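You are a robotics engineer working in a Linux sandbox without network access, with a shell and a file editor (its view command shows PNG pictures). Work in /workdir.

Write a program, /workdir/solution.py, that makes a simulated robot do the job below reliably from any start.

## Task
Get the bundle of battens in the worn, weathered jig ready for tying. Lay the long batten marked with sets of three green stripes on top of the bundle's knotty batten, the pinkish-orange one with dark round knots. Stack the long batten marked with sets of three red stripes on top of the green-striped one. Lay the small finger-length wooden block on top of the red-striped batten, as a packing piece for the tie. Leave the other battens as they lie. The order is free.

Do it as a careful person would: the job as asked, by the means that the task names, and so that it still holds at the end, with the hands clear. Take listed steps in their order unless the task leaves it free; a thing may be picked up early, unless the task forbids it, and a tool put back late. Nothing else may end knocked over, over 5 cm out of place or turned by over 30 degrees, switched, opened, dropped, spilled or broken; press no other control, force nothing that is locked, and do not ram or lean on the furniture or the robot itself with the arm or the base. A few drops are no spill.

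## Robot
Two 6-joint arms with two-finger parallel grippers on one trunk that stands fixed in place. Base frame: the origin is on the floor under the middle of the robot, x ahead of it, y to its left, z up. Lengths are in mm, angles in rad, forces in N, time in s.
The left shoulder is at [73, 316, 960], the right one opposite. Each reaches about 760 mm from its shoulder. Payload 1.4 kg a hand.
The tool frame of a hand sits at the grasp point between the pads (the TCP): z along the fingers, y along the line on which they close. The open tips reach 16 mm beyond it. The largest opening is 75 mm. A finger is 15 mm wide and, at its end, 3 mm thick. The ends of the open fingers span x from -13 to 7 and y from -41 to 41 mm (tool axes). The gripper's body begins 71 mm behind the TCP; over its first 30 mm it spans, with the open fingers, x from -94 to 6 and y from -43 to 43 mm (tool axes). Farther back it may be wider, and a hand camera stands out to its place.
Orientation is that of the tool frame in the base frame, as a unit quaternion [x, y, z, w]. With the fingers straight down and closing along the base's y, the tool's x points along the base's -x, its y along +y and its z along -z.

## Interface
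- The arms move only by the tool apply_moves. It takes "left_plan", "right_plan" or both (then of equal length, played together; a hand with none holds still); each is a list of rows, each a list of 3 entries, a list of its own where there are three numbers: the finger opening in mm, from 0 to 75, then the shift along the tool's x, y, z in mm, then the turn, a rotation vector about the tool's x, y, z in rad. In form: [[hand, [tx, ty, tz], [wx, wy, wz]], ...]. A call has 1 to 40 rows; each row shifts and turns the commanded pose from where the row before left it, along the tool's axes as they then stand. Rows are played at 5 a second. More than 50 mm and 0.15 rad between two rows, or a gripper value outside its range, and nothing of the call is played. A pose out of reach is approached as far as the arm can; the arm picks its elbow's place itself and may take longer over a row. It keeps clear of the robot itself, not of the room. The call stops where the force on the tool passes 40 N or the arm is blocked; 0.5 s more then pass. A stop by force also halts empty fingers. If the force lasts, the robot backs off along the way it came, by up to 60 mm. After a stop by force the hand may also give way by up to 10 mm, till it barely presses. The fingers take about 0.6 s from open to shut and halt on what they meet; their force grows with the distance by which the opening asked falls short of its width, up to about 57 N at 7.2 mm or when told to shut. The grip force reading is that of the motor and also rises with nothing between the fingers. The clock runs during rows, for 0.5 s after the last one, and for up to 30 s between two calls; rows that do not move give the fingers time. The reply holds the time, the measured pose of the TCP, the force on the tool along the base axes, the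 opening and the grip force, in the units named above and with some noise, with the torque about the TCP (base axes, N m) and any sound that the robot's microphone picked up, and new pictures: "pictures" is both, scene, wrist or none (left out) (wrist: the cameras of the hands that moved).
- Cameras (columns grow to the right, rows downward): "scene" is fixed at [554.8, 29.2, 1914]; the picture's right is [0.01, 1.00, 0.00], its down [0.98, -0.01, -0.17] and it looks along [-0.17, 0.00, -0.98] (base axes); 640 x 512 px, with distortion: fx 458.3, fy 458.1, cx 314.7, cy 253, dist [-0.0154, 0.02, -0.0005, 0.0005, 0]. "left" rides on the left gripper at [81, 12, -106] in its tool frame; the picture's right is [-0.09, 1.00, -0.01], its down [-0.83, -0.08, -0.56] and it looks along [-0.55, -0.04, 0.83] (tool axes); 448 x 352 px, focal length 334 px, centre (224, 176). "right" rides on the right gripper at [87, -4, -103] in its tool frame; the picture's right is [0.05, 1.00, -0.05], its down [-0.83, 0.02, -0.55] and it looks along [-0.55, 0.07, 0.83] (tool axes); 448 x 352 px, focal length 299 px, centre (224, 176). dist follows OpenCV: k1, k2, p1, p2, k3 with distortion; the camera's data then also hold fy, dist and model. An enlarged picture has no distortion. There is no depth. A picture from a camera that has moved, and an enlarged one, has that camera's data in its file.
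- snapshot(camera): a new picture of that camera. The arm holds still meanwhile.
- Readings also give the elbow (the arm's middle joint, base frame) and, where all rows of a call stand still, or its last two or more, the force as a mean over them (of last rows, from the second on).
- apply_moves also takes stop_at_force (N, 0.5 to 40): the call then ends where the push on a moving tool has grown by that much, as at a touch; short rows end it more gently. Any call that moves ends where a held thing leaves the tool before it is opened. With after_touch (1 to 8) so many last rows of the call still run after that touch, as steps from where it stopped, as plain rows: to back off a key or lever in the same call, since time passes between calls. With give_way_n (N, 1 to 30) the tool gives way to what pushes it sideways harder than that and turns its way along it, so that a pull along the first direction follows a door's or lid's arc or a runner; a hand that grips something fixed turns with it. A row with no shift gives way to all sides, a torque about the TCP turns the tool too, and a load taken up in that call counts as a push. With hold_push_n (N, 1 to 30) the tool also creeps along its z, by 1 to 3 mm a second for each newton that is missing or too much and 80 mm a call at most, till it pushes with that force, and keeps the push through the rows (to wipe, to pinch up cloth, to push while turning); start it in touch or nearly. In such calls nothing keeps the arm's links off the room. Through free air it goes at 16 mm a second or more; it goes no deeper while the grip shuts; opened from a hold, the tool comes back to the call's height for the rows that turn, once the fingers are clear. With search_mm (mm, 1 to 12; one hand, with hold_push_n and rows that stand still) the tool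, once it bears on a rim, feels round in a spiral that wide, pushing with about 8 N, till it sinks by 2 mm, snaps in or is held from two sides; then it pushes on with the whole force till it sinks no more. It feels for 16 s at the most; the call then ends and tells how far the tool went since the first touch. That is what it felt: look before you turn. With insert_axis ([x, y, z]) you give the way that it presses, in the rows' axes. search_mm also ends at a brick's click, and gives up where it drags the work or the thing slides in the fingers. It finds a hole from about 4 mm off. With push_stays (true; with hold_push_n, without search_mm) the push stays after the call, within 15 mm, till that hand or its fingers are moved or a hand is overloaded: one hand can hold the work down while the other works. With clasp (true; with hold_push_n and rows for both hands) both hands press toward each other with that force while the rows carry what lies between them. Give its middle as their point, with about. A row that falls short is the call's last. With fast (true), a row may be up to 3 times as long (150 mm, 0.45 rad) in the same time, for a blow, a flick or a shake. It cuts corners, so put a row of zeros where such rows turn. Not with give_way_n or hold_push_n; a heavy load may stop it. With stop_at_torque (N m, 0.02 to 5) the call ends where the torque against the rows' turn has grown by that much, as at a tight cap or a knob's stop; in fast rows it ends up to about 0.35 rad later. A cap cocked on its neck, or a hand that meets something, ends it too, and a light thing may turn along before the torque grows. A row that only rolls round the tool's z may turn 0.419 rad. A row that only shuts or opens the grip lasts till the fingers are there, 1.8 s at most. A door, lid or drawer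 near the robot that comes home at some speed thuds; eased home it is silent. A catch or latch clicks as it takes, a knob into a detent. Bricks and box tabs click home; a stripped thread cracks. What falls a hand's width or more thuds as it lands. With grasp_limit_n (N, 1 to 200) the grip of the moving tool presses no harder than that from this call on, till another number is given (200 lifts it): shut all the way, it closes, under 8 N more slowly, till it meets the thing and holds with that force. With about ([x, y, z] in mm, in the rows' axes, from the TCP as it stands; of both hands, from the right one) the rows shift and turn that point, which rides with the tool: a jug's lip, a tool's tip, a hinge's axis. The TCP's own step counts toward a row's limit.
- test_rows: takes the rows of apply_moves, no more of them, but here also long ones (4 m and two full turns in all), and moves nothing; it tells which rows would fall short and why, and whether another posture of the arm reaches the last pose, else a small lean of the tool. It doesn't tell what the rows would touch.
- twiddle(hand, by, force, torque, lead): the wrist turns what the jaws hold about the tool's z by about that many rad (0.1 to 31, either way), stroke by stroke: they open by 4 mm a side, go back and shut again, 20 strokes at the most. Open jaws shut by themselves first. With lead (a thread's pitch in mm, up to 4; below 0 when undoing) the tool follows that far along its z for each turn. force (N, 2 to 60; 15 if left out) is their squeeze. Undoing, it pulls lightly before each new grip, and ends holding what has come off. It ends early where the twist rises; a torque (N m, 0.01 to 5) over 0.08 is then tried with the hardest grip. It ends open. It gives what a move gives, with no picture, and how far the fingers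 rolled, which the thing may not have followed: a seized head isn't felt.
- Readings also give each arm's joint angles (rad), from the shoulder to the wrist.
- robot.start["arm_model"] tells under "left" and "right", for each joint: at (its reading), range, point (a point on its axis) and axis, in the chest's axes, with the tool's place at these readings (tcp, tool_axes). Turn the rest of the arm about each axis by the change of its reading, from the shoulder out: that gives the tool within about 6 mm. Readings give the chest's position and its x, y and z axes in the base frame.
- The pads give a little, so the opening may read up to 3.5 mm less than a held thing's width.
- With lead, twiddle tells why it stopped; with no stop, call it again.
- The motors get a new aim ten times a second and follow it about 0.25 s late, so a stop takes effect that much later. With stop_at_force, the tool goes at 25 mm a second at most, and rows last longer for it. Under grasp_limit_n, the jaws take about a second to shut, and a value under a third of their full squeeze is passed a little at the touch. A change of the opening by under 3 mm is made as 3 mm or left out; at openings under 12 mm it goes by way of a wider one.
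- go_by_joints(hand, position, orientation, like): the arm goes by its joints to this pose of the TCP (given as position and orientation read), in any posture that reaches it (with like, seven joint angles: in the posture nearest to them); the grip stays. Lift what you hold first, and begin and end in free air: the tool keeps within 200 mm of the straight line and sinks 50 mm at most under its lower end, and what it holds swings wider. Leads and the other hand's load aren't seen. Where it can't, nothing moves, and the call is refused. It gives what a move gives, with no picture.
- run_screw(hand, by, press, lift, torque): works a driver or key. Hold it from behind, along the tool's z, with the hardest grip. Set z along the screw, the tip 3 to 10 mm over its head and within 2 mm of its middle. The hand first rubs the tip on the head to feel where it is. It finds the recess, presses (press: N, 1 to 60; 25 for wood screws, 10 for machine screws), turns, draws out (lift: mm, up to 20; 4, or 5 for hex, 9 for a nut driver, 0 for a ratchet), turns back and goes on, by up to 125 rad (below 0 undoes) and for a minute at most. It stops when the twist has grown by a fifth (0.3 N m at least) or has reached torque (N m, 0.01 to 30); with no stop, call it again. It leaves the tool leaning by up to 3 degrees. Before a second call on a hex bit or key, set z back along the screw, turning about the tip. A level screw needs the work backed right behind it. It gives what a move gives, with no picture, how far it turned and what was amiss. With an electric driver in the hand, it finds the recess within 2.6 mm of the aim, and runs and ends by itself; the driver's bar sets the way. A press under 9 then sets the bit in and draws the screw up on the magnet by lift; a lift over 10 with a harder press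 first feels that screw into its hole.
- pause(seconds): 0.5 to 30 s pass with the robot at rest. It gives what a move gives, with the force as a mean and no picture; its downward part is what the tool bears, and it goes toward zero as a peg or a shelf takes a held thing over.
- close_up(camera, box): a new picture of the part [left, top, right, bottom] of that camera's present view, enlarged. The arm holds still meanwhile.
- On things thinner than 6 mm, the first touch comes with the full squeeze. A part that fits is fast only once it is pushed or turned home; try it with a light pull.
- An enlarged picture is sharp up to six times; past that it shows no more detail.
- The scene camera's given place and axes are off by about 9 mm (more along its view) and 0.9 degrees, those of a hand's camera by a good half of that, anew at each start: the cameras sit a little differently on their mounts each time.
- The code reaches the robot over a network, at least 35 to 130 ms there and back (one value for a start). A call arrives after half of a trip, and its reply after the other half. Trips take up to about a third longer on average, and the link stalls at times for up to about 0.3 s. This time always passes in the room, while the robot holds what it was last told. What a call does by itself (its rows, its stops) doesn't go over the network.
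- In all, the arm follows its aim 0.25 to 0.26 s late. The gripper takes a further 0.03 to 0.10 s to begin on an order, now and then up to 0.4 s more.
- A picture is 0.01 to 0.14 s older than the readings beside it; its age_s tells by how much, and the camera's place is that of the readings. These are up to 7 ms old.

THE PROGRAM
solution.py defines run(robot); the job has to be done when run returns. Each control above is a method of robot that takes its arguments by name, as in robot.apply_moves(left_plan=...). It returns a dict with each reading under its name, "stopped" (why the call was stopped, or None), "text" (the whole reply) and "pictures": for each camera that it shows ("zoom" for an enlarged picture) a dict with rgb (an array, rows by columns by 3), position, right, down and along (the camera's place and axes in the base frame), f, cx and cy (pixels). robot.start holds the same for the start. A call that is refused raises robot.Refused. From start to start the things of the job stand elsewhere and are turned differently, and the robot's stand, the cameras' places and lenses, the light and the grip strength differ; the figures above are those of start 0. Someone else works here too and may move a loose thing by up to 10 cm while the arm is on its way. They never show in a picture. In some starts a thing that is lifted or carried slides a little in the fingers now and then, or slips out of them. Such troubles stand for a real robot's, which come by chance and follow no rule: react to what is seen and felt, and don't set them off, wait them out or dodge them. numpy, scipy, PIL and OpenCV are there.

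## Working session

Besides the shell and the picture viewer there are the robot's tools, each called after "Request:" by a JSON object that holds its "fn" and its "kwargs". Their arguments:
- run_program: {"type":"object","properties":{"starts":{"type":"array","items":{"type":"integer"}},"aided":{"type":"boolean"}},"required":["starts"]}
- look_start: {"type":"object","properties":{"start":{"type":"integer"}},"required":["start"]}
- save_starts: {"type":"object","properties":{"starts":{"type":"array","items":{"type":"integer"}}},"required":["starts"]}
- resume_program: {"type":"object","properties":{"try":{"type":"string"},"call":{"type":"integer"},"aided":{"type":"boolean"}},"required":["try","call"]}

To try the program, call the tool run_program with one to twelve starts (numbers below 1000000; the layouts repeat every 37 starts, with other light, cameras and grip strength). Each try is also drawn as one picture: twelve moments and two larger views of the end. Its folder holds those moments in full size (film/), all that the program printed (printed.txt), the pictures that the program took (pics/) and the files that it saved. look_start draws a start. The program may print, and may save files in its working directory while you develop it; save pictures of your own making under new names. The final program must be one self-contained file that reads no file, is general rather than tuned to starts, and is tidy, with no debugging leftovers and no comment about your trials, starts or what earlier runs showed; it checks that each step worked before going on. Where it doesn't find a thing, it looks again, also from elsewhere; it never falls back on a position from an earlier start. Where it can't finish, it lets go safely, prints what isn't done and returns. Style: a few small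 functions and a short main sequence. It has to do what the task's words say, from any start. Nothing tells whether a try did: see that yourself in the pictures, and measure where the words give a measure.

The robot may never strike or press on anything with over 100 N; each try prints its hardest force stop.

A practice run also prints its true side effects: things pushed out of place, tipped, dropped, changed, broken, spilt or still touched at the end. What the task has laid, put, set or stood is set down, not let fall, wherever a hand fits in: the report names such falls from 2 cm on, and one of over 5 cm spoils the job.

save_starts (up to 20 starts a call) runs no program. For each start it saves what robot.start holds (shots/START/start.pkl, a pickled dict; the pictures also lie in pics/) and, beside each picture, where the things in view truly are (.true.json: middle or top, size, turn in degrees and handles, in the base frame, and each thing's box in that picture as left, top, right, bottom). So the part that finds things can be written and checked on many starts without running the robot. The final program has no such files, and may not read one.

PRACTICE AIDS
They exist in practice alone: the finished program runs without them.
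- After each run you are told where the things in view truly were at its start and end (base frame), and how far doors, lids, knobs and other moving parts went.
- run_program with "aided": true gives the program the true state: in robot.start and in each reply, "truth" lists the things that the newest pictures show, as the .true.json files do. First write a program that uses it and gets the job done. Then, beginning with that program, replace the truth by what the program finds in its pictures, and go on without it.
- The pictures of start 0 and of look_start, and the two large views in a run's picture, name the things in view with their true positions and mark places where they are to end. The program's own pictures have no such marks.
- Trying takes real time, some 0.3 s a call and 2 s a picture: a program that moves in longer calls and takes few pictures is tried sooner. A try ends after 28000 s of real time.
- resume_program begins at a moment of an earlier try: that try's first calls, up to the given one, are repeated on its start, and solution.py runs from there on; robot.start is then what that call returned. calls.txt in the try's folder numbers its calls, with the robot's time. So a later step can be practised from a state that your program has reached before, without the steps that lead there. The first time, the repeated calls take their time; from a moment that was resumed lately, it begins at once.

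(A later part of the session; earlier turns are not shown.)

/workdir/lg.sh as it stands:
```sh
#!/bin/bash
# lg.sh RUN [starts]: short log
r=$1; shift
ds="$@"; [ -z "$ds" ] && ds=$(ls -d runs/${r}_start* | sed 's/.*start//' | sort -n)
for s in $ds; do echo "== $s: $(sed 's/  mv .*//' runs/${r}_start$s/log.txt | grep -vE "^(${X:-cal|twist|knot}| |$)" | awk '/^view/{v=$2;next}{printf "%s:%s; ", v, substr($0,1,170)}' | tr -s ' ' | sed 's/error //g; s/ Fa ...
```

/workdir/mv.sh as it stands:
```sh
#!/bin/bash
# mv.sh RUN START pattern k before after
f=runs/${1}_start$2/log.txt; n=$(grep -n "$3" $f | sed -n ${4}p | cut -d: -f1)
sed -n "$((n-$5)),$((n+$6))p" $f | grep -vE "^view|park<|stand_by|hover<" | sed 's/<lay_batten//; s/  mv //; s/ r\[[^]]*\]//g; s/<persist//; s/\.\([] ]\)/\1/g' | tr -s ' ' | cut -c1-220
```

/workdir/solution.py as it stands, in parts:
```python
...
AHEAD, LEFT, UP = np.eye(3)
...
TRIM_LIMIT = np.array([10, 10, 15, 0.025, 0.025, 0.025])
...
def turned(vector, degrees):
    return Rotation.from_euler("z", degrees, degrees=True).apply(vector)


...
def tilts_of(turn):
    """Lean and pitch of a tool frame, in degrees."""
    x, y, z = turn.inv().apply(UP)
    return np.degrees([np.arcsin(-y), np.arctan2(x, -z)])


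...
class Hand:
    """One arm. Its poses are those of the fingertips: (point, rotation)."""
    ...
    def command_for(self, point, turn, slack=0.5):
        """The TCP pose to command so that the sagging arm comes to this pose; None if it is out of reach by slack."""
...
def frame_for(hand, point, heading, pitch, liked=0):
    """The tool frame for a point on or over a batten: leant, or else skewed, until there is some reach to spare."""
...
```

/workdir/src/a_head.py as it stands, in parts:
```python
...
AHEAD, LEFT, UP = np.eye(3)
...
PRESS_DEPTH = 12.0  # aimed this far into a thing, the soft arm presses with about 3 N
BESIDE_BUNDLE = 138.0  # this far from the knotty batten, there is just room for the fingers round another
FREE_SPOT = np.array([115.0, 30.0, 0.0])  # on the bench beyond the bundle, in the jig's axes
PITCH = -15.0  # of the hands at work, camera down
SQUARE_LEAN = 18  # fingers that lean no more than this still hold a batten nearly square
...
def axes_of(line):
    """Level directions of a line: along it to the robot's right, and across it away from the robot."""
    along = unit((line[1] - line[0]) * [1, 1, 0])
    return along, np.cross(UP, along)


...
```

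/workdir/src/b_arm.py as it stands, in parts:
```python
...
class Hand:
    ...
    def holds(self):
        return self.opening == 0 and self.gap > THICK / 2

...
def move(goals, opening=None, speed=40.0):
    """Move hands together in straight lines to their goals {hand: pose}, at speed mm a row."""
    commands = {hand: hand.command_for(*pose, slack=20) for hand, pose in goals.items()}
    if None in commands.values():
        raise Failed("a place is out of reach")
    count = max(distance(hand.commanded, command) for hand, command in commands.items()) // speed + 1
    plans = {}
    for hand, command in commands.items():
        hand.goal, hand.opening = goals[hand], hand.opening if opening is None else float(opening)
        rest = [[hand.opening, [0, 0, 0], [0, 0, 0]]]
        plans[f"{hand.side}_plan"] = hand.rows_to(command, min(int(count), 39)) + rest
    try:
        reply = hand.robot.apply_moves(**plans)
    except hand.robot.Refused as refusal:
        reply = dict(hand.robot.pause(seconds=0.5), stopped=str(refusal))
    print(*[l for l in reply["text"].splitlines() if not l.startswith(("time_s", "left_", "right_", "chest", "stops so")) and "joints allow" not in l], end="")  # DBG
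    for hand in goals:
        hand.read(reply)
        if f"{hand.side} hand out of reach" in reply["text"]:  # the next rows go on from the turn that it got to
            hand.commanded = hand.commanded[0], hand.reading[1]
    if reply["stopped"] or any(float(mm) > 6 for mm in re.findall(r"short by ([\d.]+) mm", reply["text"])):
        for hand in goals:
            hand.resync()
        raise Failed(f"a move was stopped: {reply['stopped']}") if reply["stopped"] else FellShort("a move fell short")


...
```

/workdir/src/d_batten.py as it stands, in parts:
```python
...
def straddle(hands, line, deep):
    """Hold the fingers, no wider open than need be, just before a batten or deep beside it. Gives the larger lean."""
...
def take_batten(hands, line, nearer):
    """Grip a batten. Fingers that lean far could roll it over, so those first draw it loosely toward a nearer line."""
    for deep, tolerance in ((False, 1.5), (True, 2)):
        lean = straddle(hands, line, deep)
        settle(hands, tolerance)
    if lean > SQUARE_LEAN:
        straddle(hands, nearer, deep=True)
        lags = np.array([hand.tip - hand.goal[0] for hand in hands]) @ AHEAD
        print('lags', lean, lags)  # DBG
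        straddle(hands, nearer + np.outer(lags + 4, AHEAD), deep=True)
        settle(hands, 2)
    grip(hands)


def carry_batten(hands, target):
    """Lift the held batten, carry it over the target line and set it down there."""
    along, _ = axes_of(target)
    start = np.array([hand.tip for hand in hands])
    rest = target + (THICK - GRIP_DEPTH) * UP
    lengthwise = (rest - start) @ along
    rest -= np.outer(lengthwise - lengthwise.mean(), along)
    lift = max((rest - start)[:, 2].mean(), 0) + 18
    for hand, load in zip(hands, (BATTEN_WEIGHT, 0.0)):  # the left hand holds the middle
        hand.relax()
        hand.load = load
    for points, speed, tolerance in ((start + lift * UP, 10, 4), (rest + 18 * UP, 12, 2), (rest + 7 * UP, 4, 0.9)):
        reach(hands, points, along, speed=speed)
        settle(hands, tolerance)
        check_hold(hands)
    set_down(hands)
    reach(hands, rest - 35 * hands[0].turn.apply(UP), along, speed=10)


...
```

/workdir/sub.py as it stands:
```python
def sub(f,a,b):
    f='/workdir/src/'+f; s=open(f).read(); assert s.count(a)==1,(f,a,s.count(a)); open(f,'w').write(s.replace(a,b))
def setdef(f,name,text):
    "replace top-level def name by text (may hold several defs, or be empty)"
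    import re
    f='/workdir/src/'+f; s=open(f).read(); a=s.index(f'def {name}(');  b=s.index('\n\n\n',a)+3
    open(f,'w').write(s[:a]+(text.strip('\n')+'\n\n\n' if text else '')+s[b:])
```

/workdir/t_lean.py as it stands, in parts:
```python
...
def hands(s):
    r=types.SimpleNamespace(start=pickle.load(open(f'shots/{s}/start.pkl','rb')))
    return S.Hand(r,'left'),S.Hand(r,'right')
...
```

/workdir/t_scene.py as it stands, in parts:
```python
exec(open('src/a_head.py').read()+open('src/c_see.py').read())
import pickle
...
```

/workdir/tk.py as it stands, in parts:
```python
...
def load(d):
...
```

```bash
cd /workdir && cat > ed.py <<'EOF'
from sub import *
sub('d_batten.py','''        straddle(hands, nearer, deep=True)
''','''        straddle(hands, nearer - 10 * UP, deep=True)  # the soft wrists lag and ride up as they pull
''')
sub('a_head.py','BESIDE_BUNDLE = 138.0','BESIDE_BUNDLE = 143.0')
sub('b_arm.py','slack=20','slack=30')
sub('d_batten.py','''    lift = max((rest - start)[:, 2].mean(), 0) + 18
''','''    lift = max((rest - start)[:, 2].mean(), 0) * (UP - across / 3) + 18 * UP
''')
sub('d_batten.py','(start + lift * UP, 10, 4)','(start + lift, 10, 4)')
sub('d_batten.py','''    along, _ = axes_of(target)
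    start =''','''    along, across = axes_of(target)
    start =''')
sub('d_batten.py',"print('lags', lean, lags)","print('lags', round(lean), lags)")
sub('d_batten.py',"if lean > SQUARE_LEAN:","if lean > SQUARE_LEAN + 1:")
EOF
python ed.py && ./build.sh
```

```text
1029 solution.py
```

Request:
{"fn": "run_program", "kwargs": {"starts": [354,391,401,405,368,442]}}

```text
start 354: the program ran to its end; ended at 356 s after 229 calls; force stops 0; side effects: none; picture: runs/053_start354/film.png
truly, at the start (base frame, mm): green-marked batten middle [525.0, 460.0, 889.0], turned -87.0 degrees; knotty batten middle [457.0, 444.0, 867.0], turned -88.0 degrees; red-marked batten middle [632.0, 495.0, 845.0], turned -84.0 degrees; short batten end middle [542.0, -304.0, 785.0], turned 55.0 degrees; wooden batten middle [457.0, 448.0, 845.0], turned -88.0 degrees; wooden batten middle [490.0, 449.0, 867.0], turned -88.0 degrees; wooden batten middle [522.0, 461.0, 867.0], turned -88.0 degrees; wooden batten middle [523.0, 443.0, 845.0], turned -88.0 degrees
truly, at the end (base frame, mm): green-marked batten middle [454.0, 458.0, 889.0], turned -88.0 degrees; knotty batten middle [457.0, 444.0, 867.0], turned -88.0 degrees; red-marked batten middle [458.0, 457.0, 911.0], turned -88.0 degrees; short batten end middle [457.0, 461.0, 933.0], turned -88.0 degrees; wooden batten middle [457.0, 448.0, 845.0], turned -88.0 degrees; wooden batten middle [488.0, 449.0, 867.0], turned -88.0 degrees; wooden batten middle [490.0, 445.0, 845.0], turned -88.0 degrees; wooden batten middle [520.0, 461.0, 867.0], turned -88.0 degrees; wooden batten middle [522.0, 443.0, 845.0], turned -88.0 degrees

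start 391: the program ran to its end; ended at 377 s after 229 calls; force stops 0; side effects: none; picture: runs/053_start391/film.png
truly, at the start (base frame, mm): green-marked batten middle [525.0, 460.0, 881.0], turned -87.0 degrees; knotty batten middle [457.0, 444.0, 859.0], turned -88.0 degrees; red-marked batten middle [632.0, 495.0, 837.0], turned -84.0 degrees; short batten end middle [542.0, -304.0, 777.0], turned 55.0 degrees; wooden batten middle [457.0, 448.0, 837.0], turned -88.0 degrees; wooden batten middle [490.0, 449.0, 859.0], turned -88.0 degrees; wooden batten middle [490.0, 445.0, 837.0], turned -88.0 degrees; wooden batten middle [522.0, 461.0, 859.0], turned -88.0 degrees; wooden batten middle [523.0, 443.0, 837.0], turned -88.0 degrees
truly, at the end (base frame, mm): green-marked batten middle [457.0, 457.0, 881.0], turned -88.0 degrees; knotty batten middle [457.0, 444.0, 859.0], turned -88.0 degrees; red-marked batten middle [455.0, 454.0, 903.0], turned -88.0 degrees; short batten end middle [457.0, 454.0, 925.0], turned -89.0 degrees; wooden batten middle [457.0, 448.0, 837.0], turned -88.0 degrees; wooden batten middle [489.0, 449.0, 859.0], turned -88.0 degrees; wooden batten middle [490.0, 445.0, 837.0], turned -88.0 degrees; wooden batten middle [521.0, 461.0, 859.0], turned -88.0 degrees; wooden batten middle [522.0, 443.0, 837.0], turned -88.0 degrees

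start 401: the program ran to its end; ended at 509 s after 305 calls; force stops 0; side effects: none; picture: runs/053_start401/film.png
truly, at the start (base frame, mm): green-marked batten middle [471.0, 453.0, 882.0], turned -85.0 degrees; knotty batten middle [404.0, 434.0, 860.0], turned -85.0 degrees; red-marked batten middle [569.0, 537.0, 838.0], turned -82.0 degrees; short batten end middle [533.0, -157.0, 778.0], turned -49.0 degrees; wooden batten middle [404.0, 438.0, 838.0], turned -85.0 degrees; wooden batten middle [437.0, 440.0, 860.0], turned -85.0 degrees; wooden batten middle [468.0, 454.0, 860.0], turned -85.0 degrees; wooden batten middle [470.0, 436.0, 838.0], turned -85.0 degrees
truly, at the end (base frame, mm): green-marked batten middle [404.0, 446.0, 882.0], turned -86.0 degrees; knotty batten middle [404.0, 434.0, 860.0], turned -85.0 degrees; red-marked batten middle [406.0, 441.0, 904.0], turned -86.0 degrees; short batten end middle [406.0, 449.0, 926.0], turned 94.0 degrees; wooden batten middle [404.0, 438.0, 838.0], turned -85.0 degrees; wooden batten middle [436.0, 440.0, 860.0], turned -85.0 degrees; wooden batten middle [437.0, 437.0, 838.0], turned -85.0 degrees; wooden batten middle [472.0, 458.0, 860.0], turned -85.0 degrees; wooden batten middle [475.0, 440.0, 838.0], turned -85.0 degrees

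start 405: the program ran to its end; ended at 473 s after 283 calls; force stops 0; side effects: none; picture: runs/053_start405/film.png
truly, at the start (base frame, mm): green-marked batten middle [565.0, 368.0, 893.0], turned -96.0 degrees; knotty batten middle [495.0, 362.0, 871.0], turned -97.0 degrees; red-marked batten middle [697.0, 378.0, 849.0], turned -101.0 degrees; short batten end middle [418.0, -215.0, 789.0], turned 42.0 degrees; wooden batten middle [496.0, 366.0, 849.0], turned -97.0 degrees; wooden batten middle [528.0, 362.0, 871.0], turned -97.0 degrees; wooden batten middle [528.0, 359.0, 849.0], turned -97.0 degrees; wooden batten middle [562.0, 370.0, 871.0], turned -97.0 degrees; wooden batten middle [560.0, 351.0, 849.0], turned -97.0 degrees
truly, at the end (base frame, mm): green-marked batten middle [498.0, 379.0, 893.0], turned -97.0 degrees; knotty batten middle [495.0, 362.0, 871.0], turned -97.0 degrees; red-marked batten middle [495.0, 373.0, 915.0], turned -97.0 degrees; short batten end middle [495.0, 371.0, 937.0], turned -96.0 degrees; wooden batten middle [496.0, 366.0, 849.0], turned -97.0 degrees; wooden batten middle [528.0, 362.0, 871.0], turned -97.0 degrees; wooden batten middle [562.0, 370.0, 871.0], turned -97.0 degrees

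start 368: the program ran to its end; ended at 433 s after 280 calls; force stops 0; side effects: none; picture: runs/053_start368/film.png
truly, at the start (base frame, mm): green-marked batten middle [565.0, 368.0, 884.0], turned -96.0 degrees; knotty batten middle [495.0, 362.0, 862.0], turned -97.0 degrees; red-marked batten middle [697.0, 378.0, 840.0], turned -101.0 degrees; short batten end middle [418.0, -215.0, 780.0], turned 42.0 degrees; wooden batten middle [496.0, 366.0, 840.0], turned -97.0 degrees; wooden batten middle [528.0, 362.0, 862.0], turned -97.0 degrees; wooden batten middle [528.0, 359.0, 840.0], turned -97.0 degrees; wooden batten middle [562.0, 370.0, 862.0], turned -97.0 degrees; wooden batten middle [560.0, 351.0, 840.0], turned -97.0 degrees
truly, at the end (base frame, mm): green-marked batten middle [496.0, 376.0, 884.0], turned -97.0 degrees; knotty batten middle [495.0, 362.0, 862.0], turned -97.0 degrees; red-marked batten middle [495.0, 371.0, 906.0], turned -97.0 degrees; short batten end middle [495.0, 371.0, 928.0], turned -97.0 degrees; wooden batten middle [496.0, 366.0, 840.0], turned -97.0 degrees; wooden batten middle [528.0, 362.0, 862.0], turned -97.0 degrees; wooden batten middle [528.0, 359.0, 840.0], turned -97.0 degrees; wooden batten middle [561.0, 370.0, 862.0], turned -97.0 degrees

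start 442: the program ran to its end; ended at 411 s after 254 calls; force stops 0; side effects: none; picture: runs/053_start442/film.png
truly, at the start (base frame, mm): green-marked batten middle [565.0, 368.0, 884.0], turned -96.0 degrees; knotty batten middle [495.0, 362.0, 862.0], turned -97.0 degrees; red-marked batten middle [697.0, 378.0, 840.0], turned -101.0 degrees; short batten end middle [418.0, -215.0, 780.0], turned 42.0 degrees; wooden batten middle [496.0, 366.0, 840.0], turned -97.0 degrees; wooden batten middle [528.0, 362.0, 862.0], turned -97.0 degrees; wooden batten middle [528.0, 359.0, 840.0], turned -97.0 degrees; wooden batten middle [562.0, 370.0, 862.0], turned -97.0 degrees; wooden batten middle [560.0, 351.0, 840.0], turned -97.0 degrees
truly, at the end (base frame, mm): green-marked batten middle [498.0, 377.0, 884.0], turned -97.0 degrees; knotty batten middle [495.0, 362.0, 862.0], turned -97.0 degrees; red-marked batten middle [496.0, 371.0, 906.0], turned -97.0 degrees; short batten end middle [496.0, 372.0, 928.0], turned -95.0 degrees; wooden batten middle [496.0, 366.0, 840.0], turned -97.0 degrees; wooden batten middle [528.0, 362.0, 862.0], turned -97.0 degrees; wooden batten middle [528.0, 359.0, 840.0], turned -97.0 degrees; wooden batten middle [562.0, 370.0, 862.0], turned -97.0 degrees
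```

```bash
cd /workdir && cp -r src src_053; X='cal|knot|gap |way|seat|block|relook|twist' N=800 ./lg.sh 053
```

```text
== 354: 37:green [66.1 72.6] [ 0.3 -0.1]; 37:gaps [31.9, 31.9] [13, 12]; 39:green [-1. -2.5] [-0.1 0.3]; 45:red [176.5 209.9] [-63.6 -65.7]; 45:lags 42 [ 9.3 14.9]; 45:gaps [31.9, 35.4] [20, 32]; 47:red [ 0. -2.5] [-0.3 -0.8]; 
== 368: 37:green [65.7 72.4] [-0.5 -0.7]; 37:gaps [31.9, 31.9] [4, 4]; 39:green [-2. -2.4] [0.7 0.9]; 45:red [199.6 159.1] [-65.7 -68.1]; 45:lags 30 [27.6 7.4]; 45:gaps [37.9, 36.4] [25, 17]; 47:red [-0.5 -1. ] [-0.2 -0.7]; 
== 391: 37:green [66. 71.] [ 0. -0.2]; 37:gaps [31.9, 31.9] [12, 12]; 39:green [-1. -1.5] [0.3 0.5]; 45:red [176.1 208.6] [-64.4 -65.8]; 45:lags 42 [11.2 16. ]; 45:gaps [36.7, 38.1] [20, 30]; 47:red [-1.4 -2.5] [-1. -0.9]; 
== 401: 40:green [66.6 73. ] [-0.6 0. ]; 40:gaps [31.9, 32.4] [4, 4]; 42:green [-1. -1.9] [-0.3 1.2]; 51:red [170.6 200.1] [-64.5 -68.6]; 51:lags 34 [12.2 18.6]; 51:gaps [36.5, 37.9] [18, 26]; 51:lay_batten: a place is out of reach; 60:red [160.3 157.8] [-64.2 -68.7]; 60:lags 26 [13.8 15.2]; 60:gaps [31.7, 34.6] [18, 26]; 62:red [ 0.6 -1.5] [-0.7 -0.6]; 68:pinched 31.2; 
== 405: 37:green [65.6 71.5] [ 0.7 -0.2]; 37:gaps [31.9, 31.9] [4, 4]; 39:green [-1. -2.4] [0.5 1.2]; 45:red [197. 157.9] [-64.7 -68.4]; 45:lags 30 [26. 9.5]; 45:gaps [38.1, 36.7] [26, 18]; 47:red [-1.4 -2.5] [-0.6 -1.3]; 58:pinched 31.1; 
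== 442: 37:green [66.7 72.7] [ 0.2 -0. ]; 37:gaps [31.7, 31.7] [4, 4]; 39:green [-0.5 -1.4] [0.4 1.1]; 45:red [196.9 158.4] [-64.7 -68. ]; 45:lags 30 [26.2 8.9]; 45:gaps [32.1, 32.1] [23, 19]; 47:red [-0.5 -1.6] [-0.2 -1.4]; 
```

```bash
cd /workdir && f=runs/053_start401/log.txt; n=$(grep -n "gaps" $f | sed -n 2p | cut -d: -f1); sed -n "$((n-1)),$((n+8))p" $f | cut -c1-240 | tr -s ' '; cat > t.py <<'EOF'
import pickle, numpy as np
from solution import *
class R: pass
r=R(); r.start=pickle.load(open('shots/0/start.pkl','rb'))
h=Hand(r,'right')
print(h.model['range'])
al=turned(-LEFT,5)
for p in ([580,15,915],[602,17,915]):
  p=np.array(p,float); t=frame_for(h,p,al,-15); print(tilts_of(t), t.as_euler('ZXY',degrees=True))
  for d in np.r_[np.eye(6),-np.eye(6)]:
    h.trim=d*TRIM_LIMIT*1.0; print(d,[h.command_for(p,t,slack=s) is not None for s in (.5,5,10,20,30)])
  h.trim=np.zeros(6)
EOF
python t.py
```

```text
 mv shift<grip<take_batten | l [552. 548. 836.] e[-0.1 3. 0.5] r[ 0.1 -0.1 -0.2] t[ 1. 0. -5.] ln-18 g36.5 | r [607. 17. 829.] e[ 1. 0.4 -4.1] r[-0.1 -0.3 -0.4] t[-1. -0. -6.] ln-26 g37.9
gaps [36.5, 37.9] [18, 26]
 mv reach<carry_batten<lay_batten | l [529. 549. 924.] e[ 7.9 -0.2 -9.3] r[-0.1 -0.6 -1.1] t[0. 0. 0.] ln-18 g31.7 | r [585. 16. 913.] e[ -7.6 -3.3 -22. ] r[ 0. 3.8 -1.5] t[0. 0. 0.] ln-28 g33.1
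 mv shift<settle<carry_batten | l [529. 549. 924.] e[ 4.5 -0.6 5.1] r[-0.6 -2.5 -0.9] t[-6. 0. 7.] ln-18 g31.7 | r [585. 16. 913.] e[-7.1 -3.3 1.3] r[-0.5 2.9 -0.9] t[ 5. 2. 15.] ln-28 g32.9
 mv shift<settle<carry_batten | l [529. 549. 924.] e[ 0.8 2.1 -1.6] r[-0.2 -2.3 -0.4] t[-9. 1. 3.] ln-18 g31.7 | r [585. 16. 913.] e[ -9.5 -0.4 -12.7] r[-0.8 4.7 -1. ] t[10. 5. 14.] ln-28 g32.4
 mv shift<settle<carry_batten | l [529. 549. 924.] e[-0.5 1.6 -0.4] r[-0.2 -2.5 -0.1] t[-9. -1. 4.] ln-18 g31.7 | r [585. 16. 913.] e[ -8.3 -2.5 -12.2] r[-1. 4.6 -1.1] t[10. 5. 15.] ln-28 g32.4
 mv shift<settle<carry_batten | l [529. 549. 924.] e[-0.5 1.6 -0.4] r[-0.2 -2.5 -0.1] t[-9. -2. 4.] ln-18 g31.7 | r [585. 16. 913.] e[ -8.3 -2.5 -12.2] r[-1. 4.6 -1.1] t[10. 7. 15.] ln-28 g32.4
lay_batten: a place is out of reach
 mv shift<let_go<park | l [529. 549. 899.] e[3. 1.6 6.3] r[ 0.1 -3.7 -0.4] t[-9. -2. 4.] ln-18 g31.7 | r [585. 16. 888.] e[-3.9 -0.3 -6.3] r[-0.6 3.3 -1.2] t[10. 7. 15.] ln-28 g32.4
 mv shift<let_go<park | l [529. 549. 874.] e[ 3.2 1.4 11.4] r[ 0.3 -4.2 -0.3] t[-9. -2. 4.] ln-18 g31.7 | r [585. 16. 863.] e[-2.2 0.5 -2.4] r[-0.6 2.8 -1.1] t[10. 7. 15.] ln-28 g32.4
[[-2.6  3. ]
 [-1.5  2.1]
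 [ 0.   0. ]
 [ 0.   3.1]
 [-1.5  1.5]
 [ 0.   3.1]
 [-2.1  2.1]]
[ 28. -15.] [ 95. -28. 165.]
[1. 0. 0. 0. 0. 0.] [True, True, True, True, True]
[0. 1. 0. 0. 0. 0.] [True, True, True, True, True]
[0. 0. 1. 0. 0. 0.] [True, True, True, True, True]
[0. 0. 0. 1. 0. 0.] [True, True, True, True, True]
[0. 0. 0. 0. 1. 0.] [True, True, True, True, True]
[0. 0. 0. 0. 0. 1.] [True, True, True, True, True]
[-1. -0. -0. -0. -0. -0.] [True, True, True, True, True]
[-0. -1. -0. -0. -0. -0.] [True, True, True, True, True]
[-0. -0. -1. -0. -0. -0.] [True, True, True, True, True]
[-0. -0. -0. -1. -0. -0.] [True, True, True, True, True]
[-0. -0. -0. -0. -1. -0.] [True, True, True, True, True]
[-0. -0. -0. -0. -0. -1.] [True, True, True, True, True]
[ 32. -15.] [ 95. -32. 165.]
[1. 0. 0. 0. 0. 0.] [True, True, True, True, True]
[0. 1. 0. 0. 0. 0.] [True, True, True, True, True]
[0. 0. 1. 0. 0. 0.] [True, True, True, True, True]
[0. 0. 0. 1. 0. 0.] [True, True, True, True, True]
[0. 0. 0. 0. 1. 0.] [True, True, True, True, True]
[0. 0. 0. 0. 0. 1.] [True, True, True, True, True]
[-1. -0. -0. -0. -0. -0.] [True, True, True, True, True]
[-0. -1. -0. -0. -0. -0.] [True, True, True, True, True]
[-0. -0. -1. -0. -0. -0.] [True, True, True, True, True]
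[-0. -0. -0. -1. -0. -0.] [True, True, True, True, True]
[-0. -0. -0. -0. -1. -0.] [True, True, True, True, True]
[-0. -0. -0. -0. -0. -1.] [True, True, True, True, True]
```

```bash
cd /workdir && cat > ed.py <<'EOF'
from sub import *
setdef('b_arm.py','frames_for','''
def frames_for(hands, points, heading, pitch=PITCH):
    """Such frames for all of these hands. They lean alike, but a free hand leans far only if it has to."""
    leans = [tilts_of(frame_for(hand, point, heading, pitch))[0] for hand, point in zip(hands, points)]
    liked = min(max(leans, key=abs), np.inf if hands[0].holds() else SQUARE_LEAN)
    return [frame_for(hand, point, heading, pitch, liked) for hand, point in zip(hands, points)]
''')
EOF
python ed.py && ./build.sh
```

```text
1029 solution.py
```

Request:
{"fn": "run_program", "kwargs": {"starts": [401,391,405,338,340,341,342,343,344,345,346,348]}}

```text
start 401: the program ran to its end; ended at 459 s after 275 calls; force stops 0; side effects: none; picture: runs/054_start401/film.png
truly, at the start (base frame, mm): green-marked batten middle [471.0, 453.0, 882.0], turned -85.0 degrees; knotty batten middle [404.0, 434.0, 860.0], turned -85.0 degrees; red-marked batten middle [569.0, 537.0, 838.0], turned -82.0 degrees; short batten end middle [533.0, -157.0, 778.0], turned -49.0 degrees; wooden batten middle [404.0, 438.0, 838.0], turned -85.0 degrees; wooden batten middle [437.0, 440.0, 860.0], turned -85.0 degrees; wooden batten middle [468.0, 454.0, 860.0], turned -85.0 degrees; wooden batten middle [470.0, 436.0, 838.0], turned -85.0 degrees
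truly, at the end (base frame, mm): green-marked batten middle [405.0, 446.0, 882.0], turned -85.0 degrees; knotty batten middle [404.0, 434.0, 860.0], turned -85.0 degrees; red-marked batten middle [405.0, 442.0, 904.0], turned -85.0 degrees; short batten end middle [405.0, 446.0, 926.0], turned -86.0 degrees; wooden batten middle [404.0, 438.0, 838.0], turned -85.0 degrees; wooden batten middle [436.0, 440.0, 860.0], turned -85.0 degrees; wooden batten middle [437.0, 437.0, 838.0], turned -85.0 degrees; wooden batten middle [474.0, 459.0, 860.0], turned -85.0 degrees; wooden batten middle [477.0, 441.0, 838.0], turned -84.0 degrees

start 391: the program ran to its end; ended at 383 s after 229 calls; force stops 0; side effects: none; picture: runs/054_start391/film.png
truly, at the start (base frame, mm): green-marked batten middle [525.0, 460.0, 881.0], turned -87.0 degrees; knotty batten middle [457.0, 444.0, 859.0], turned -88.0 degrees; red-marked batten middle [632.0, 495.0, 837.0], turned -84.0 degrees; short batten end middle [542.0, -304.0, 777.0], turned 55.0 degrees; wooden batten middle [457.0, 448.0, 837.0], turned -88.0 degrees; wooden batten middle [490.0, 449.0, 859.0], turned -88.0 degrees; wooden batten middle [490.0, 445.0, 837.0], turned -88.0 degrees; wooden batten middle [522.0, 461.0, 859.0], turned -88.0 degrees; wooden batten middle [523.0, 443.0, 837.0], turned -88.0 degrees
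truly, at the end (base frame, mm): green-marked batten middle [458.0, 459.0, 881.0], turned -88.0 degrees; knotty batten middle [457.0, 444.0, 859.0], turned -88.0 degrees; red-marked batten middle [456.0, 457.0, 903.0], turned -88.0 degrees; short batten end middle [456.0, 454.0, 925.0], turned -88.0 degrees; wooden batten middle [457.0, 448.0, 837.0], turned -88.0 degrees; wooden batten middle [489.0, 449.0, 859.0], turned -88.0 degrees; wooden batten middle [490.0, 445.0, 837.0], turned -88.0 degrees; wooden batten middle [522.0, 461.0, 859.0], turned -88.0 degrees; wooden batten middle [522.0, 443.0, 837.0], turned -88.0 degrees

start 405: the program ran to its end; ended at 469 s after 280 calls; force stops 0; side effects: none; picture: runs/054_start405/film.png
truly, at the start (base frame, mm): green-marked batten middle [565.0, 368.0, 893.0], turned -96.0 degrees; knotty batten middle [495.0, 362.0, 871.0], turned -97.0 degrees; red-marked batten middle [697.0, 378.0, 849.0], turned -101.0 degrees; short batten end middle [418.0, -215.0, 789.0], turned 42.0 degrees; wooden batten middle [496.0, 366.0, 849.0], turned -97.0 degrees; wooden batten middle [528.0, 362.0, 871.0], turned -97.0 degrees; wooden batten middle [528.0, 359.0, 849.0], turned -97.0 degrees; wooden batten middle [562.0, 370.0, 871.0], turned -97.0 degrees; wooden batten middle [560.0, 351.0, 849.0], turned -97.0 degrees
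truly, at the end (base frame, mm): green-marked batten middle [498.0, 375.0, 893.0], turned -97.0 degrees; knotty batten middle [495.0, 362.0, 871.0], turned -97.0 degrees; red-marked batten middle [496.0, 369.0, 915.0], turned -97.0 degrees; short batten end middle [495.0, 369.0, 937.0], turned -97.0 degrees; wooden batten middle [496.0, 366.0, 849.0], turned -97.0 degrees; wooden batten middle [528.0, 362.0, 871.0], turned -97.0 degrees; wooden batten middle [528.0, 359.0, 849.0], turned -97.0 degrees; wooden batten middle [562.0, 370.0, 871.0], turned -97.0 degrees

start 338: the program ran to its end; ended at 504 s after 317 calls; force stops 0; side effects: none; picture: runs/054_start338/film.png
truly, at the start (base frame, mm): green-marked batten middle [546.0, 392.0, 879.0], turned -90.0 degrees; knotty batten middle [478.0, 379.0, 857.0], turned -91.0 degrees; red-marked batten middle [606.0, 383.0, 835.0], turned -90.0 degrees; short batten end middle [545.0, -254.0, 775.0], turned 24.0 degrees; wooden batten middle [478.0, 383.0, 835.0], turned -91.0 degrees; wooden batten middle [511.0, 382.0, 857.0], turned -91.0 degrees; wooden batten middle [511.0, 379.0, 835.0], turned -91.0 degrees; wooden batten middle [543.0, 393.0, 857.0], turned -91.0 degrees; wooden batten middle [543.0, 375.0, 835.0], turned -91.0 degrees
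truly, at the end (base frame, mm): green-marked batten middle [477.0, 393.0, 879.0], turned -91.0 degrees; knotty batten middle [478.0, 379.0, 857.0], turned -91.0 degrees; red-marked batten middle [479.0, 393.0, 901.0], turned -91.0 degrees; short batten end middle [481.0, 392.0, 923.0], turned -92.0 degrees; wooden batten middle [478.0, 383.0, 835.0], turned -91.0 degrees; wooden batten middle [511.0, 382.0, 857.0], turned -91.0 degrees; wooden batten middle [511.0, 379.0, 835.0], turned -91.0 degrees; wooden batten middle [543.0, 393.0, 857.0], turned -91.0 degrees; wooden batten middle [543.0, 375.0, 835.0], turned -91.0 degrees

start 340: the program ran to its end; ended at 496 s after 278 calls; force stops 0; side effects: none; picture: runs/054_start340/film.png
truly, at the start (base frame, mm): green-marked batten middle [491.0, 482.0, 877.0], turned -87.0 degrees; knotty batten middle [423.0, 465.0, 855.0], turned -87.0 degrees; red-marked batten middle [551.0, 477.0, 833.0], turned -87.0 degrees; short batten end middle [516.0, -461.0, 773.0], turned 141.0 degrees; wooden batten middle [423.0, 469.0, 833.0], turned -87.0 degrees; wooden batten middle [456.0, 471.0, 855.0], turned -87.0 degrees; wooden batten middle [456.0, 467.0, 833.0], turned -87.0 degrees; wooden batten middle [488.0, 484.0, 855.0], turned -87.0 degrees; wooden batten middle [489.0, 465.0, 833.0], turned -87.0 degrees
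truly, at the end (base frame, mm): green-marked batten middle [421.0, 480.0, 877.0], turned -87.0 degrees; knotty batten middle [423.0, 465.0, 855.0], turned -87.0 degrees; red-marked batten middle [422.0, 479.0, 899.0], turned -88.0 degrees; short batten end middle [421.0, 475.0, 921.0], turned 93.0 degrees; wooden batten middle [423.0, 469.0, 833.0], turned -87.0 degrees; wooden batten middle [455.0, 471.0, 855.0], turned -87.0 degrees; wooden batten middle [456.0, 467.0, 833.0], turned -87.0 degrees; wooden batten middle [486.0, 483.0, 855.0], turned -87.0 degrees; wooden batten middle [489.0, 465.0, 833.0], turned -87.0 degrees

start 341: the program ran to its end; ended at 318 s after 214 calls; force stops 0; side effects: none; picture: runs/054_start341/film.png
truly, at the start (base frame, mm): green-marked batten middle [564.0, 407.0, 880.0], turned -95.0 degrees; knotty batten middle [494.0, 401.0, 858.0], turned -96.0 degrees; red-marked batten middle [623.0, 393.0, 836.0], turned -95.0 degrees; short batten end middle [464.0, -318.0, 776.0], turned -178.0 degrees; wooden batten middle [495.0, 405.0, 836.0], turned -96.0 degrees; wooden batten middle [527.0, 401.0, 858.0], turned -96.0 degrees; wooden batten middle [527.0, 398.0, 836.0], turned -96.0 degrees; wooden batten middle [561.0, 409.0, 858.0], turned -96.0 degrees; wooden batten middle [559.0, 391.0, 836.0], turned -96.0 degrees
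truly, at the end (base frame, mm): green-marked batten middle [496.0, 413.0, 880.0], turned -96.0 degrees; knotty batten middle [494.0, 401.0, 858.0], turned -96.0 degrees; red-marked batten middle [497.0, 413.0, 902.0], turned -96.0 degrees; short batten end middle [498.0, 417.0, 924.0], turned 84.0 degrees; wooden batten middle [495.0, 405.0, 836.0], turned -96.0 degrees; wooden batten middle [527.0, 401.0, 858.0], turned -96.0 degrees; wooden batten middle [527.0, 398.0, 836.0], turned -96.0 degrees; wooden batten middle [561.0, 409.0, 858.0], turned -96.0 degrees; wooden batten middle [559.0, 391.0, 836.0], turned -96.0 degrees

start 342: the program ran to its end; ended at 372 s after 255 calls; force stops 0; side effects: none; picture: runs/054_start342/film.png
truly, at the start (base frame, mm): green-marked batten middle [484.0, 441.0, 875.0], turned -91.0 degrees; knotty batten middle [416.0, 429.0, 853.0], turned -91.0 degrees; red-marked batten middle [544.0, 431.0, 831.0], turned -91.0 degrees; short batten end middle [382.0, -361.0, 771.0], turned 76.0 degrees; wooden batten middle [416.0, 433.0, 831.0], turned -91.0 degrees; wooden batten middle [449.0, 432.0, 853.0], turned -91.0 degrees; wooden batten middle [448.0, 428.0, 831.0], turned -91.0 degrees; wooden batten middle [481.0, 442.0, 853.0], turned -91.0 degrees; wooden batten middle [481.0, 424.0, 831.0], turned -91.0 degrees
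truly, at the end (base frame, mm): green-marked batten middle [418.0, 443.0, 875.0], turned -92.0 degrees; knotty batten middle [416.0, 429.0, 853.0], turned -91.0 degrees; red-marked batten middle [418.0, 443.0, 897.0], turned -92.0 degrees; short batten end middle [418.0, 444.0, 919.0], turned -89.0 degrees; wooden batten middle [416.0, 433.0, 831.0], turned -91.0 degrees; wooden batten middle [449.0, 432.0, 853.0], turned -91.0 degrees; wooden batten middle [448.0, 428.0, 831.0], turned -91.0 degrees; wooden batten middle [481.0, 442.0, 853.0], turned -91.0 degrees; wooden batten middle [481.0, 424.0, 831.0], turned -91.0 degrees

start 343: the program ran to its end; ended at 347 s after 225 calls; force stops 0; side effects: none; picture: runs/054_start343/film.png
truly, at the start (base frame, mm): green-marked batten middle [491.0, 452.0, 889.0], turned -85.0 degrees; knotty batten middle [424.0, 433.0, 867.0], turned -86.0 degrees; red-marked batten middle [552.0, 448.0, 845.0], turned -85.0 degrees; short batten end middle [502.0, -524.0, 785.0], turned 48.0 degrees; wooden batten middle [424.0, 437.0, 845.0], turned -86.0 degrees; wooden batten middle [457.0, 439.0, 867.0], turned -86.0 degrees; wooden batten middle [457.0, 436.0, 845.0], turned -86.0 degrees; wooden batten middle [488.0, 453.0, 867.0], turned -86.0 degrees; wooden batten middle [490.0, 435.0, 845.0], turned -86.0 degrees
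truly, at the end (base frame, mm): green-marked batten middle [426.0, 451.0, 889.0], turned -86.0 degrees; knotty batten middle [424.0, 433.0, 867.0], turned -86.0 degrees; red-marked batten middle [426.0, 448.0, 911.0], turned -87.0 degrees; short batten end middle [431.0, 444.0, 933.0], turned 97.0 degrees; wooden batten middle [424.0, 437.0, 845.0], turned -86.0 degrees; wooden batten middle [457.0, 439.0, 867.0], turned -86.0 degrees; wooden batten middle [457.0, 436.0, 845.0], turned -86.0 degrees; wooden batten middle [488.0, 453.0, 867.0], turned -86.0 degrees; wooden batten middle [490.0, 435.0, 845.0], turned -86.0 degrees

start 344: the program ran to its end; ended at 338 s after 220 calls; force stops 0; side effects: none; picture: runs/054_start344/film.png
truly, at the start (base frame, mm): green-marked batten middle [497.0, 421.0, 892.0], turned -92.0 degrees; knotty batten middle [428.0, 410.0, 870.0], turned -92.0 degrees; red-marked batten middle [644.0, 375.0, 848.0], turned -93.0 degrees; short batten end middle [376.0, -390.0, 788.0], turned -30.0 degrees; wooden batten middle [428.0, 414.0, 848.0], turned -92.0 degrees; wooden batten middle [461.0, 412.0, 870.0], turned -92.0 degrees; wooden batten middle [494.0, 422.0, 870.0], turned -92.0 degrees; wooden batten middle [494.0, 404.0, 848.0], turned -92.0 degrees
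truly, at the end (base frame, mm): green-marked batten middle [429.0, 422.0, 892.0], turned -92.0 degrees; knotty batten middle [428.0, 410.0, 870.0], turned -92.0 degrees; red-marked batten middle [427.0, 420.0, 914.0], turned -92.0 degrees; short batten end middle [428.0, 420.0, 936.0], turned -92.0 degrees; wooden batten middle [428.0, 414.0, 848.0], turned -92.0 degrees; wooden batten middle [461.0, 412.0, 870.0], turned -92.0 degrees; wooden batten middle [461.0, 409.0, 848.0], turned -92.0 degrees; wooden batten middle [494.0, 422.0, 870.0], turned -92.0 degrees; wooden batten middle [494.0, 404.0, 848.0], turned -92.0 degrees

start 345: the program ran to its end; ended at 308 s after 216 calls; force stops 0; side effects: none; picture: runs/054_start345/film.png
truly, at the start (base frame, mm): green-marked batten middle [528.0, 367.0, 887.0], turned -95.0 degrees; knotty batten middle [459.0, 360.0, 865.0], turned -96.0 degrees; red-marked batten middle [587.0, 352.0, 843.0], turned -95.0 degrees; short batten end middle [443.0, -379.0, 783.0], turned -5.0 degrees; wooden batten middle [459.0, 364.0, 843.0], turned -96.0 degrees; wooden batten middle [492.0, 360.0, 865.0], turned -96.0 degrees; wooden batten middle [491.0, 357.0, 843.0], turned -96.0 degrees; wooden batten middle [525.0, 368.0, 865.0], turned -96.0 degrees; wooden batten middle [524.0, 350.0, 843.0], turned -96.0 degrees
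truly, at the end (base frame, mm): green-marked batten middle [460.0, 374.0, 887.0], turned -96.0 degrees; knotty batten middle [459.0, 360.0, 865.0], turned -96.0 degrees; red-marked batten middle [460.0, 373.0, 909.0], turned -96.0 degrees; short batten end middle [459.0, 371.0, 931.0], turned -96.0 degrees; wooden batten middle [459.0, 364.0, 843.0], turned -96.0 degrees; wooden batten middle [492.0, 360.0, 865.0], turned -96.0 degrees; wooden batten middle [491.0, 357.0, 843.0], turned -96.0 degrees; wooden batten middle [525.0, 368.0, 865.0], turned -96.0 degrees; wooden batten middle [524.0, 350.0, 843.0], turned -96.0 degrees

start 346: the program ran to its end; ended at 430 s after 297 calls; force stops 0; side effects: none; picture: runs/054_start346/film.png
truly, at the start (base frame, mm): green-marked batten middle [468.0, 378.0, 887.0], turned -90.0 degrees; knotty batten middle [399.0, 365.0, 865.0], turned -91.0 degrees; red-marked batten middle [557.0, 475.0, 843.0], turned -92.0 degrees; short batten end middle [383.0, -469.0, 783.0], turned -93.0 degrees; wooden batten middle [399.0, 369.0, 843.0], turned -91.0 degrees; wooden batten middle [432.0, 369.0, 865.0], turned -91.0 degrees; wooden batten middle [465.0, 379.0, 865.0], turned -91.0 degrees; wooden batten middle [465.0, 361.0, 843.0], turned -91.0 degrees
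truly, at the end (base frame, mm): green-marked batten middle [403.0, 380.0, 887.0], turned -91.0 degrees; knotty batten middle [399.0, 365.0, 865.0], turned -91.0 degrees; red-marked batten middle [402.0, 378.0, 909.0], turned -91.0 degrees; short batten end middle [404.0, 385.0, 931.0], turned -92.0 degrees; wooden batten middle [399.0, 369.0, 843.0], turned -91.0 degrees; wooden batten middle [432.0, 369.0, 865.0], turned -91.0 degrees; wooden batten middle [432.0, 365.0, 843.0], turned -91.0 degrees; wooden batten middle [465.0, 379.0, 865.0], turned -91.0 degrees; wooden batten middle [465.0, 361.0, 843.0], turned -91.0 degrees

start 348: the program ran to its end; ended at 338 s after 225 calls; force stops 0; side effects: none; picture: runs/054_start348/film.png
truly, at the start (base frame, mm): green-marked batten middle [531.0, 411.0, 888.0], turned -95.0 degrees; knotty batten middle [462.0, 405.0, 866.0], turned -96.0 degrees; red-marked batten middle [630.0, 350.0, 844.0], turned -96.0 degrees; short batten end middle [377.0, -547.0, 784.0], turned -37.0 degrees; wooden batten middle [462.0, 408.0, 844.0], turned -96.0 degrees; wooden batten middle [495.0, 405.0, 866.0], turned -96.0 degrees; wooden batten middle [495.0, 401.0, 844.0], turned -96.0 degrees; wooden batten middle [529.0, 413.0, 866.0], turned -96.0 degrees; wooden batten middle [527.0, 394.0, 844.0], turned -96.0 degrees
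truly, at the end (base frame, mm): green-marked batten middle [465.0, 422.0, 888.0], turned -96.0 degrees; knotty batten middle [462.0, 405.0, 866.0], turned -96.0 degrees; red-marked batten middle [465.0, 422.0, 910.0], turned -96.0 degrees; short batten end middle [466.0, 421.0, 932.0], turned -94.0 degrees; wooden batten middle [462.0, 408.0, 844.0], turned -96.0 degrees; wooden batten middle [495.0, 405.0, 866.0], turned -96.0 degrees; wooden batten middle [495.0, 401.0, 844.0], turned -96.0 degrees; wooden batten middle [529.0, 413.0, 866.0], turned -96.0 degrees; wooden batten middle [527.0, 394.0, 844.0], turned -96.0 degrees
```

```bash
cd /workdir && cp -r src src_054; X='cal|knot|gap |way|seat|block|relook|twist' N=600 ./lg.sh 054 | sed 's/[0-9]*:green \[6[^;]*; [0-9]*:gaps[^;]*;//'
```

```text
== 338:  39:green [-2. -2.9] [-0.4 1.3]; 45:red [128.2 133.1] [-66.8 -68.1]; 45:gaps [31.9, 31.9] [12, 12]; 47:red [3. 1.] [-0. -0.6]; 47:gaps [31.9, 31.9] [0, 0]; 49:red [-3.5 -3. ] [ 0. -0.4]; 49:gaps [31.9, 31.9] [0, 0]; 51:red [1.3 0.5] [-0.4 -0.8]; 63:pinched 30.4; 
== 340:  39:green [-2. -2.3] [-0.5 0.9]; 45:red [128.7 136. ] [-64.9 -67.7]; 45:gaps [32.0, 32.0] [14, 14]; 47:red [ 1. -1.6] [-0.4 -0.6]; 57:place_block: a hand is held up; 60:place_block: a hand is held up; 
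== 341:  39:green [-1.5 -1. ] [0.2 0.8]; 45:red [129.1 132.7] [-66.2 -67.9]; 45:gaps [31.7, 31.7] [12, 12]; 47:red [0.6 2.5] [-0.7 0.1]; 
== 342:  39:green [-1.6 -3.1] [ 0.7 -0.7]; 39:gaps [31.9, 31.9] [0, 0]; 41:green [-0.3 -1. ] [ 0.6 -0.6]; 47:red [126.4 132.3] [-66.7 -67.2]; 47:gaps [31.9, 31.9] [-1, 0]; 49:red [-1. -3.] [-0.4 -0.1]; 49:gaps [31.9, 31.9] [0, 0]; 51:red [ 0.5 -1.5] [-0.6 -0.7]; 
== 343:  39:green [ 2. -1.] [-0.5 0.6]; 45:red [124.9 133.5] [-64.8 -66.7]; 45:gaps [31.9, 31.9] [11, 12]; 47:red [ 1.5 -1.5] [-0.2 -0.8]; 
== 344:  39:green [-2. -0.6] [-0. -1.2]; 45:red [218.3 213.3] [-65.9 -61.3]; 45:gaps [31.8, 31.8] [15, 16]; 47:red [-1. -2.1] [-0.6 -0.5]; 
== 345:  42:green [-2. -0.] [ 0.4 -0.3]; 48:red [129.5 132.5] [-66.5 -67.6]; 48:gaps [32.1, 31.9] [6, 6]; 50:red [ 0. -0.5] [-0.5 -0.5]; 
== 346:  39:green [-2. -3.5] [0.6 0.2]; 39:gaps [31.9, 31.9] [0, 0]; 41:green [1. 0.7] [0.6 0.1]; 47:red [155.5 146.2] [-64.5 -64.9]; 47:gaps [31.9, 31.9] [10, 10]; 49:red [-2. -5.] [-0.5 -0.5]; 49:gaps [31.9, 31.9] [0, 0]; 51:red [-3.5 -4.5] [-0.4 -0.7]; 51:gaps [31.9, 31.9] [0, 0]; 53:red [3.2 2.8] [-0.1 -0.6]; 53:gaps [31.9, 31.9] [0, 0]; 55:red [ 0.1 -0.1] [-0.3 -0.2]; 
== 348:  39:green [-0.5 -1. ] [0.4 0.5]; 45:red [170.9 168.5] [-64.4 -67.3]; 45:gaps [32.0, 31.7] [16, 16]; 47:red [ 0.1 -2. ] [-0.9 -0.5]; 
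== 391:  39:green [-0.5 -0.5] [-0.3 0.9]; 45:red [176. 205.7] [-64.2 -65.6]; 45:lags 42 [10.1 14.9]; 45:gaps [37.0, 38.4] [20, 32]; 47:red [-1.9 -1.4] [-0.6 -1.4]; 
== 401:  43:green [-1. 0.1] [-0.8 1.5]; 52:red [172.5 197.8] [-63.8 -69.6]; 52:lags 34 [11.6 15.4]; 52:gaps [36.2, 37.9] [18, 26]; 54:red [0.5 0.5] [-0.4 -0.6]; 60:pinched 31.2; 
== 405:  39:green [-1. -1.4] [0.5 1.3]; 45:red [197.5 157.8] [-64.5 -68.5]; 45:lags 30 [23. 9.4]; 45:gaps [32.2, 31.9] [24, 19]; 47:red [-0.4 -1.5] [-0.7 -0.9]; 58:pinched 31.1; 
```

```bash
cd /workdir && X='cal|knot|gaps|twist|error|lags' N=1800 ./lg.sh 054 340 343; ./mv.sh 054 340 "held up" 1 12 3;  ./mv.sh 054 340 "held up" 2 8 0
```

```text
== 340: 48:seat left [10. 2.2 3.3]; 49:seat left [ 0.5 0.4 -0.9]; 50:seat right [-0.1 1.4 -0.8]; 51:way75 [0. 0.] 4.0 210 0 [263. 22. 79.] hlp [-90. -0. -20.] low 119.0; 52:block [267.5 57.3] 48.0 78; 52:way58.0 [0. 0.] 0.0 161 0 [267. 57. 7.] hlp [-132. 0. -15.] low 49.0; 53:relook [ 1.5 -3. -0. ] 79.39654541015625; 54:gap 31.2; 57:place_block: a hand is held up; 58:seat left [ 0.5 0.2 -0.5]; 60:place_block: a hand is held up; 61:seat left [ 0.5 -0.2 -0.5]; 64:gap 31.2; 
== 343: 48:seat left [22. 3.8 1.4]; 49:seat left [ 0. -0.3 -0.6]; 50:seat right [-1.5 1.6 -1.5]; 51:way75 [0. 0.] 4.0 264 0 [317. 5. 79.] hlp [-90. 0. -20.] low 119.0; 52:block [300.8 27.8] 135.0 82; 52:way75 [0. 0.] 4.0 249 0 [301. -20. 79.] hlp [-90. 0. -20.] low 119.0; 53:block [301.3 25.7] 135.0 81; 53:way58.0 [0. 0.] 0.0 191 0 [301. 26. 7.] hlp [135. -0. -15.] low 49.0; 54:relook [-2.3 -8.2 -0. ] 81.34432220458984; 55:gap 31.3; 59:gap 31.3; 
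past_post<__enter__<centre_block | l [509 -5 958] e[-4.5 0.3 3.4] t[0 0 0] ln16 g0.0
past_post<__enter__<centre_block | l [451 -47 958] e[-3.8 0 -8.5] t[0 0 0] ln12 g0.0
close_on<centre_block<place_block | l [447 -37 952] e[-5.5 0.7 2.3] t[0 0 0] ln6 g58.0
shift<settle<close_on | l [447 -37 952] e[ 6.2 -7.5 0.8] t[ 4 -1 -2] ln6 g58.0
shift<settle<close_on | l [447 -37 952] e[ 6.1 -5.9 1.1] t[-0 5 -2] ln6 g58.0
shift<settle<close_on | l [447 -37 952] e[ -8.6 9.6 -10.9] t[-5 9 -3] ln6 g58.0
shift<settle<close_on | l [447 -37 952] e[-3.5 4.7 5.4] t[1 2 5] ln6 g58.0
shift<settle<close_on | l [447 -37 952] e[ 7.7 -6.9 0.9] t[ 4 -1 1] ln6 g58.0
past_post<__exit__<centre_block | l [451 -47 958] e[ 1.3 2.7 -7.5] t[ 4 -1 1] ln12 g58.0
past_post<__exit__<centre_block | l [509 -5 958] e[-2.2 0.4 2.8] t[ 4 -1 1] ln16 g0.0
past_post<__exit__<centre_block | l [497 371 950] e[2.5 2.1 2.4] t[ 4 -1 1] ln8 g0.0
past_post<__exit__<centre_block | l [433 489 950] e[ 4.5 2.1 -3 ] t[ 4 -1 1] ln8 g0.0
place_block: a hand is held up
shift<settle<close_on | l [447 -37 952] e[-0.9 1.5 -8.2] t[-1 4 -2] ln6 g58.4
shift<settle<close_on | l [447 -37 952] e[ 6.5 -5.3 -3.8] t[-1 3 4] ln6 g58.4
shift<settle<close_on | l [447 -37 952] e[ 7.5 -5.6 6 ] t[-5 6 6] ln6 g58.4
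shift<settle<close_on | l [447 -37 952] e[-10.9 11 -3.2] t[-10 10 2] ln6 g58.4
past_post<__exit__<centre_block | l [451 -47 958] e[-12.9 13.7 -4.1] t[-10 10 2] ln12 g58.4
past_post<__exit__<centre_block | l [509 -5 958] e[-13.8 12.7 5.1] t[-10 10 2] ln16 g0.0
past_post<__exit__<centre_block | l [497 371 951] e[-10 12.5 5.4] t[-10 10 2] ln8 g0.0
past_post<__exit__<centre_block | l [433 489 951] e[-7 13.3 -0.6] t[-10 10 2] ln8 g0.0
place_block: a hand is held up
```

```bash
cd /workdir && for d in runs/05[34]_start*; do echo -n "${d#runs/}: "; grep -E "close_on" $d/log.txt | grep "| l" | grep -v grip | sed -E 's/.*mv (shift)?.*\| l \[([^]]*)\] e\[([^]]*)\].* ln([-0-9]*).*/\1 \3 \4/' | awk '{if($1!="shift"){printf "| ln%s: %.0f ",$4,sqrt($1*$1+$2*$2+$3*$3)}else printf "%.0f ",sqrt($2*$2+$3*$3+$4*$4)}'; echo; done
```

```text
053_start354: | ln16: 2 | ln16: 7 2 
053_start368: | ln10: 8 5 1 | ln10: 11 8 3 
053_start391: | ln14: 3 3 | ln14: 3 
053_start401: | ln6: 7 2 | ln6: 3 
053_start405: | ln10: 2 | ln10: 7 4 2 
053_start442: | ln8: 7 1 | ln8: 5 
054_start338: | ln14: 9 5 2 | ln14: 13 5 2 
054_start340: | ln6: 6 10 9 17 8 10 | ln6: 6 11 8 9 11 16 | ln6: 7 11 3 | ln6: 9 3 
054_start341: | ln6: 4 2 | ln6: 3 
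054_start342: | ln0: 3 | ln0: 8 2 
054_start343: | ln12: 4 2 | ln12: 3 
054_start344: | ln0: 5 8 2 | ln0: 4 1 
054_start345: | ln2: 6 10 2 | ln2: 10 1 
054_start346: | ln0: 6 2 | ln0: 7 10 4 
054_start348: | ln4: 10 9 4 | ln4: 8 3 
054_start391: | ln16: 12 6 1 | ln16: 12 3 
054_start401: | ln8: 8 3 | ln8: 5 2 
054_start405: | ln10: 2 | ln10: 8 5 1 
```

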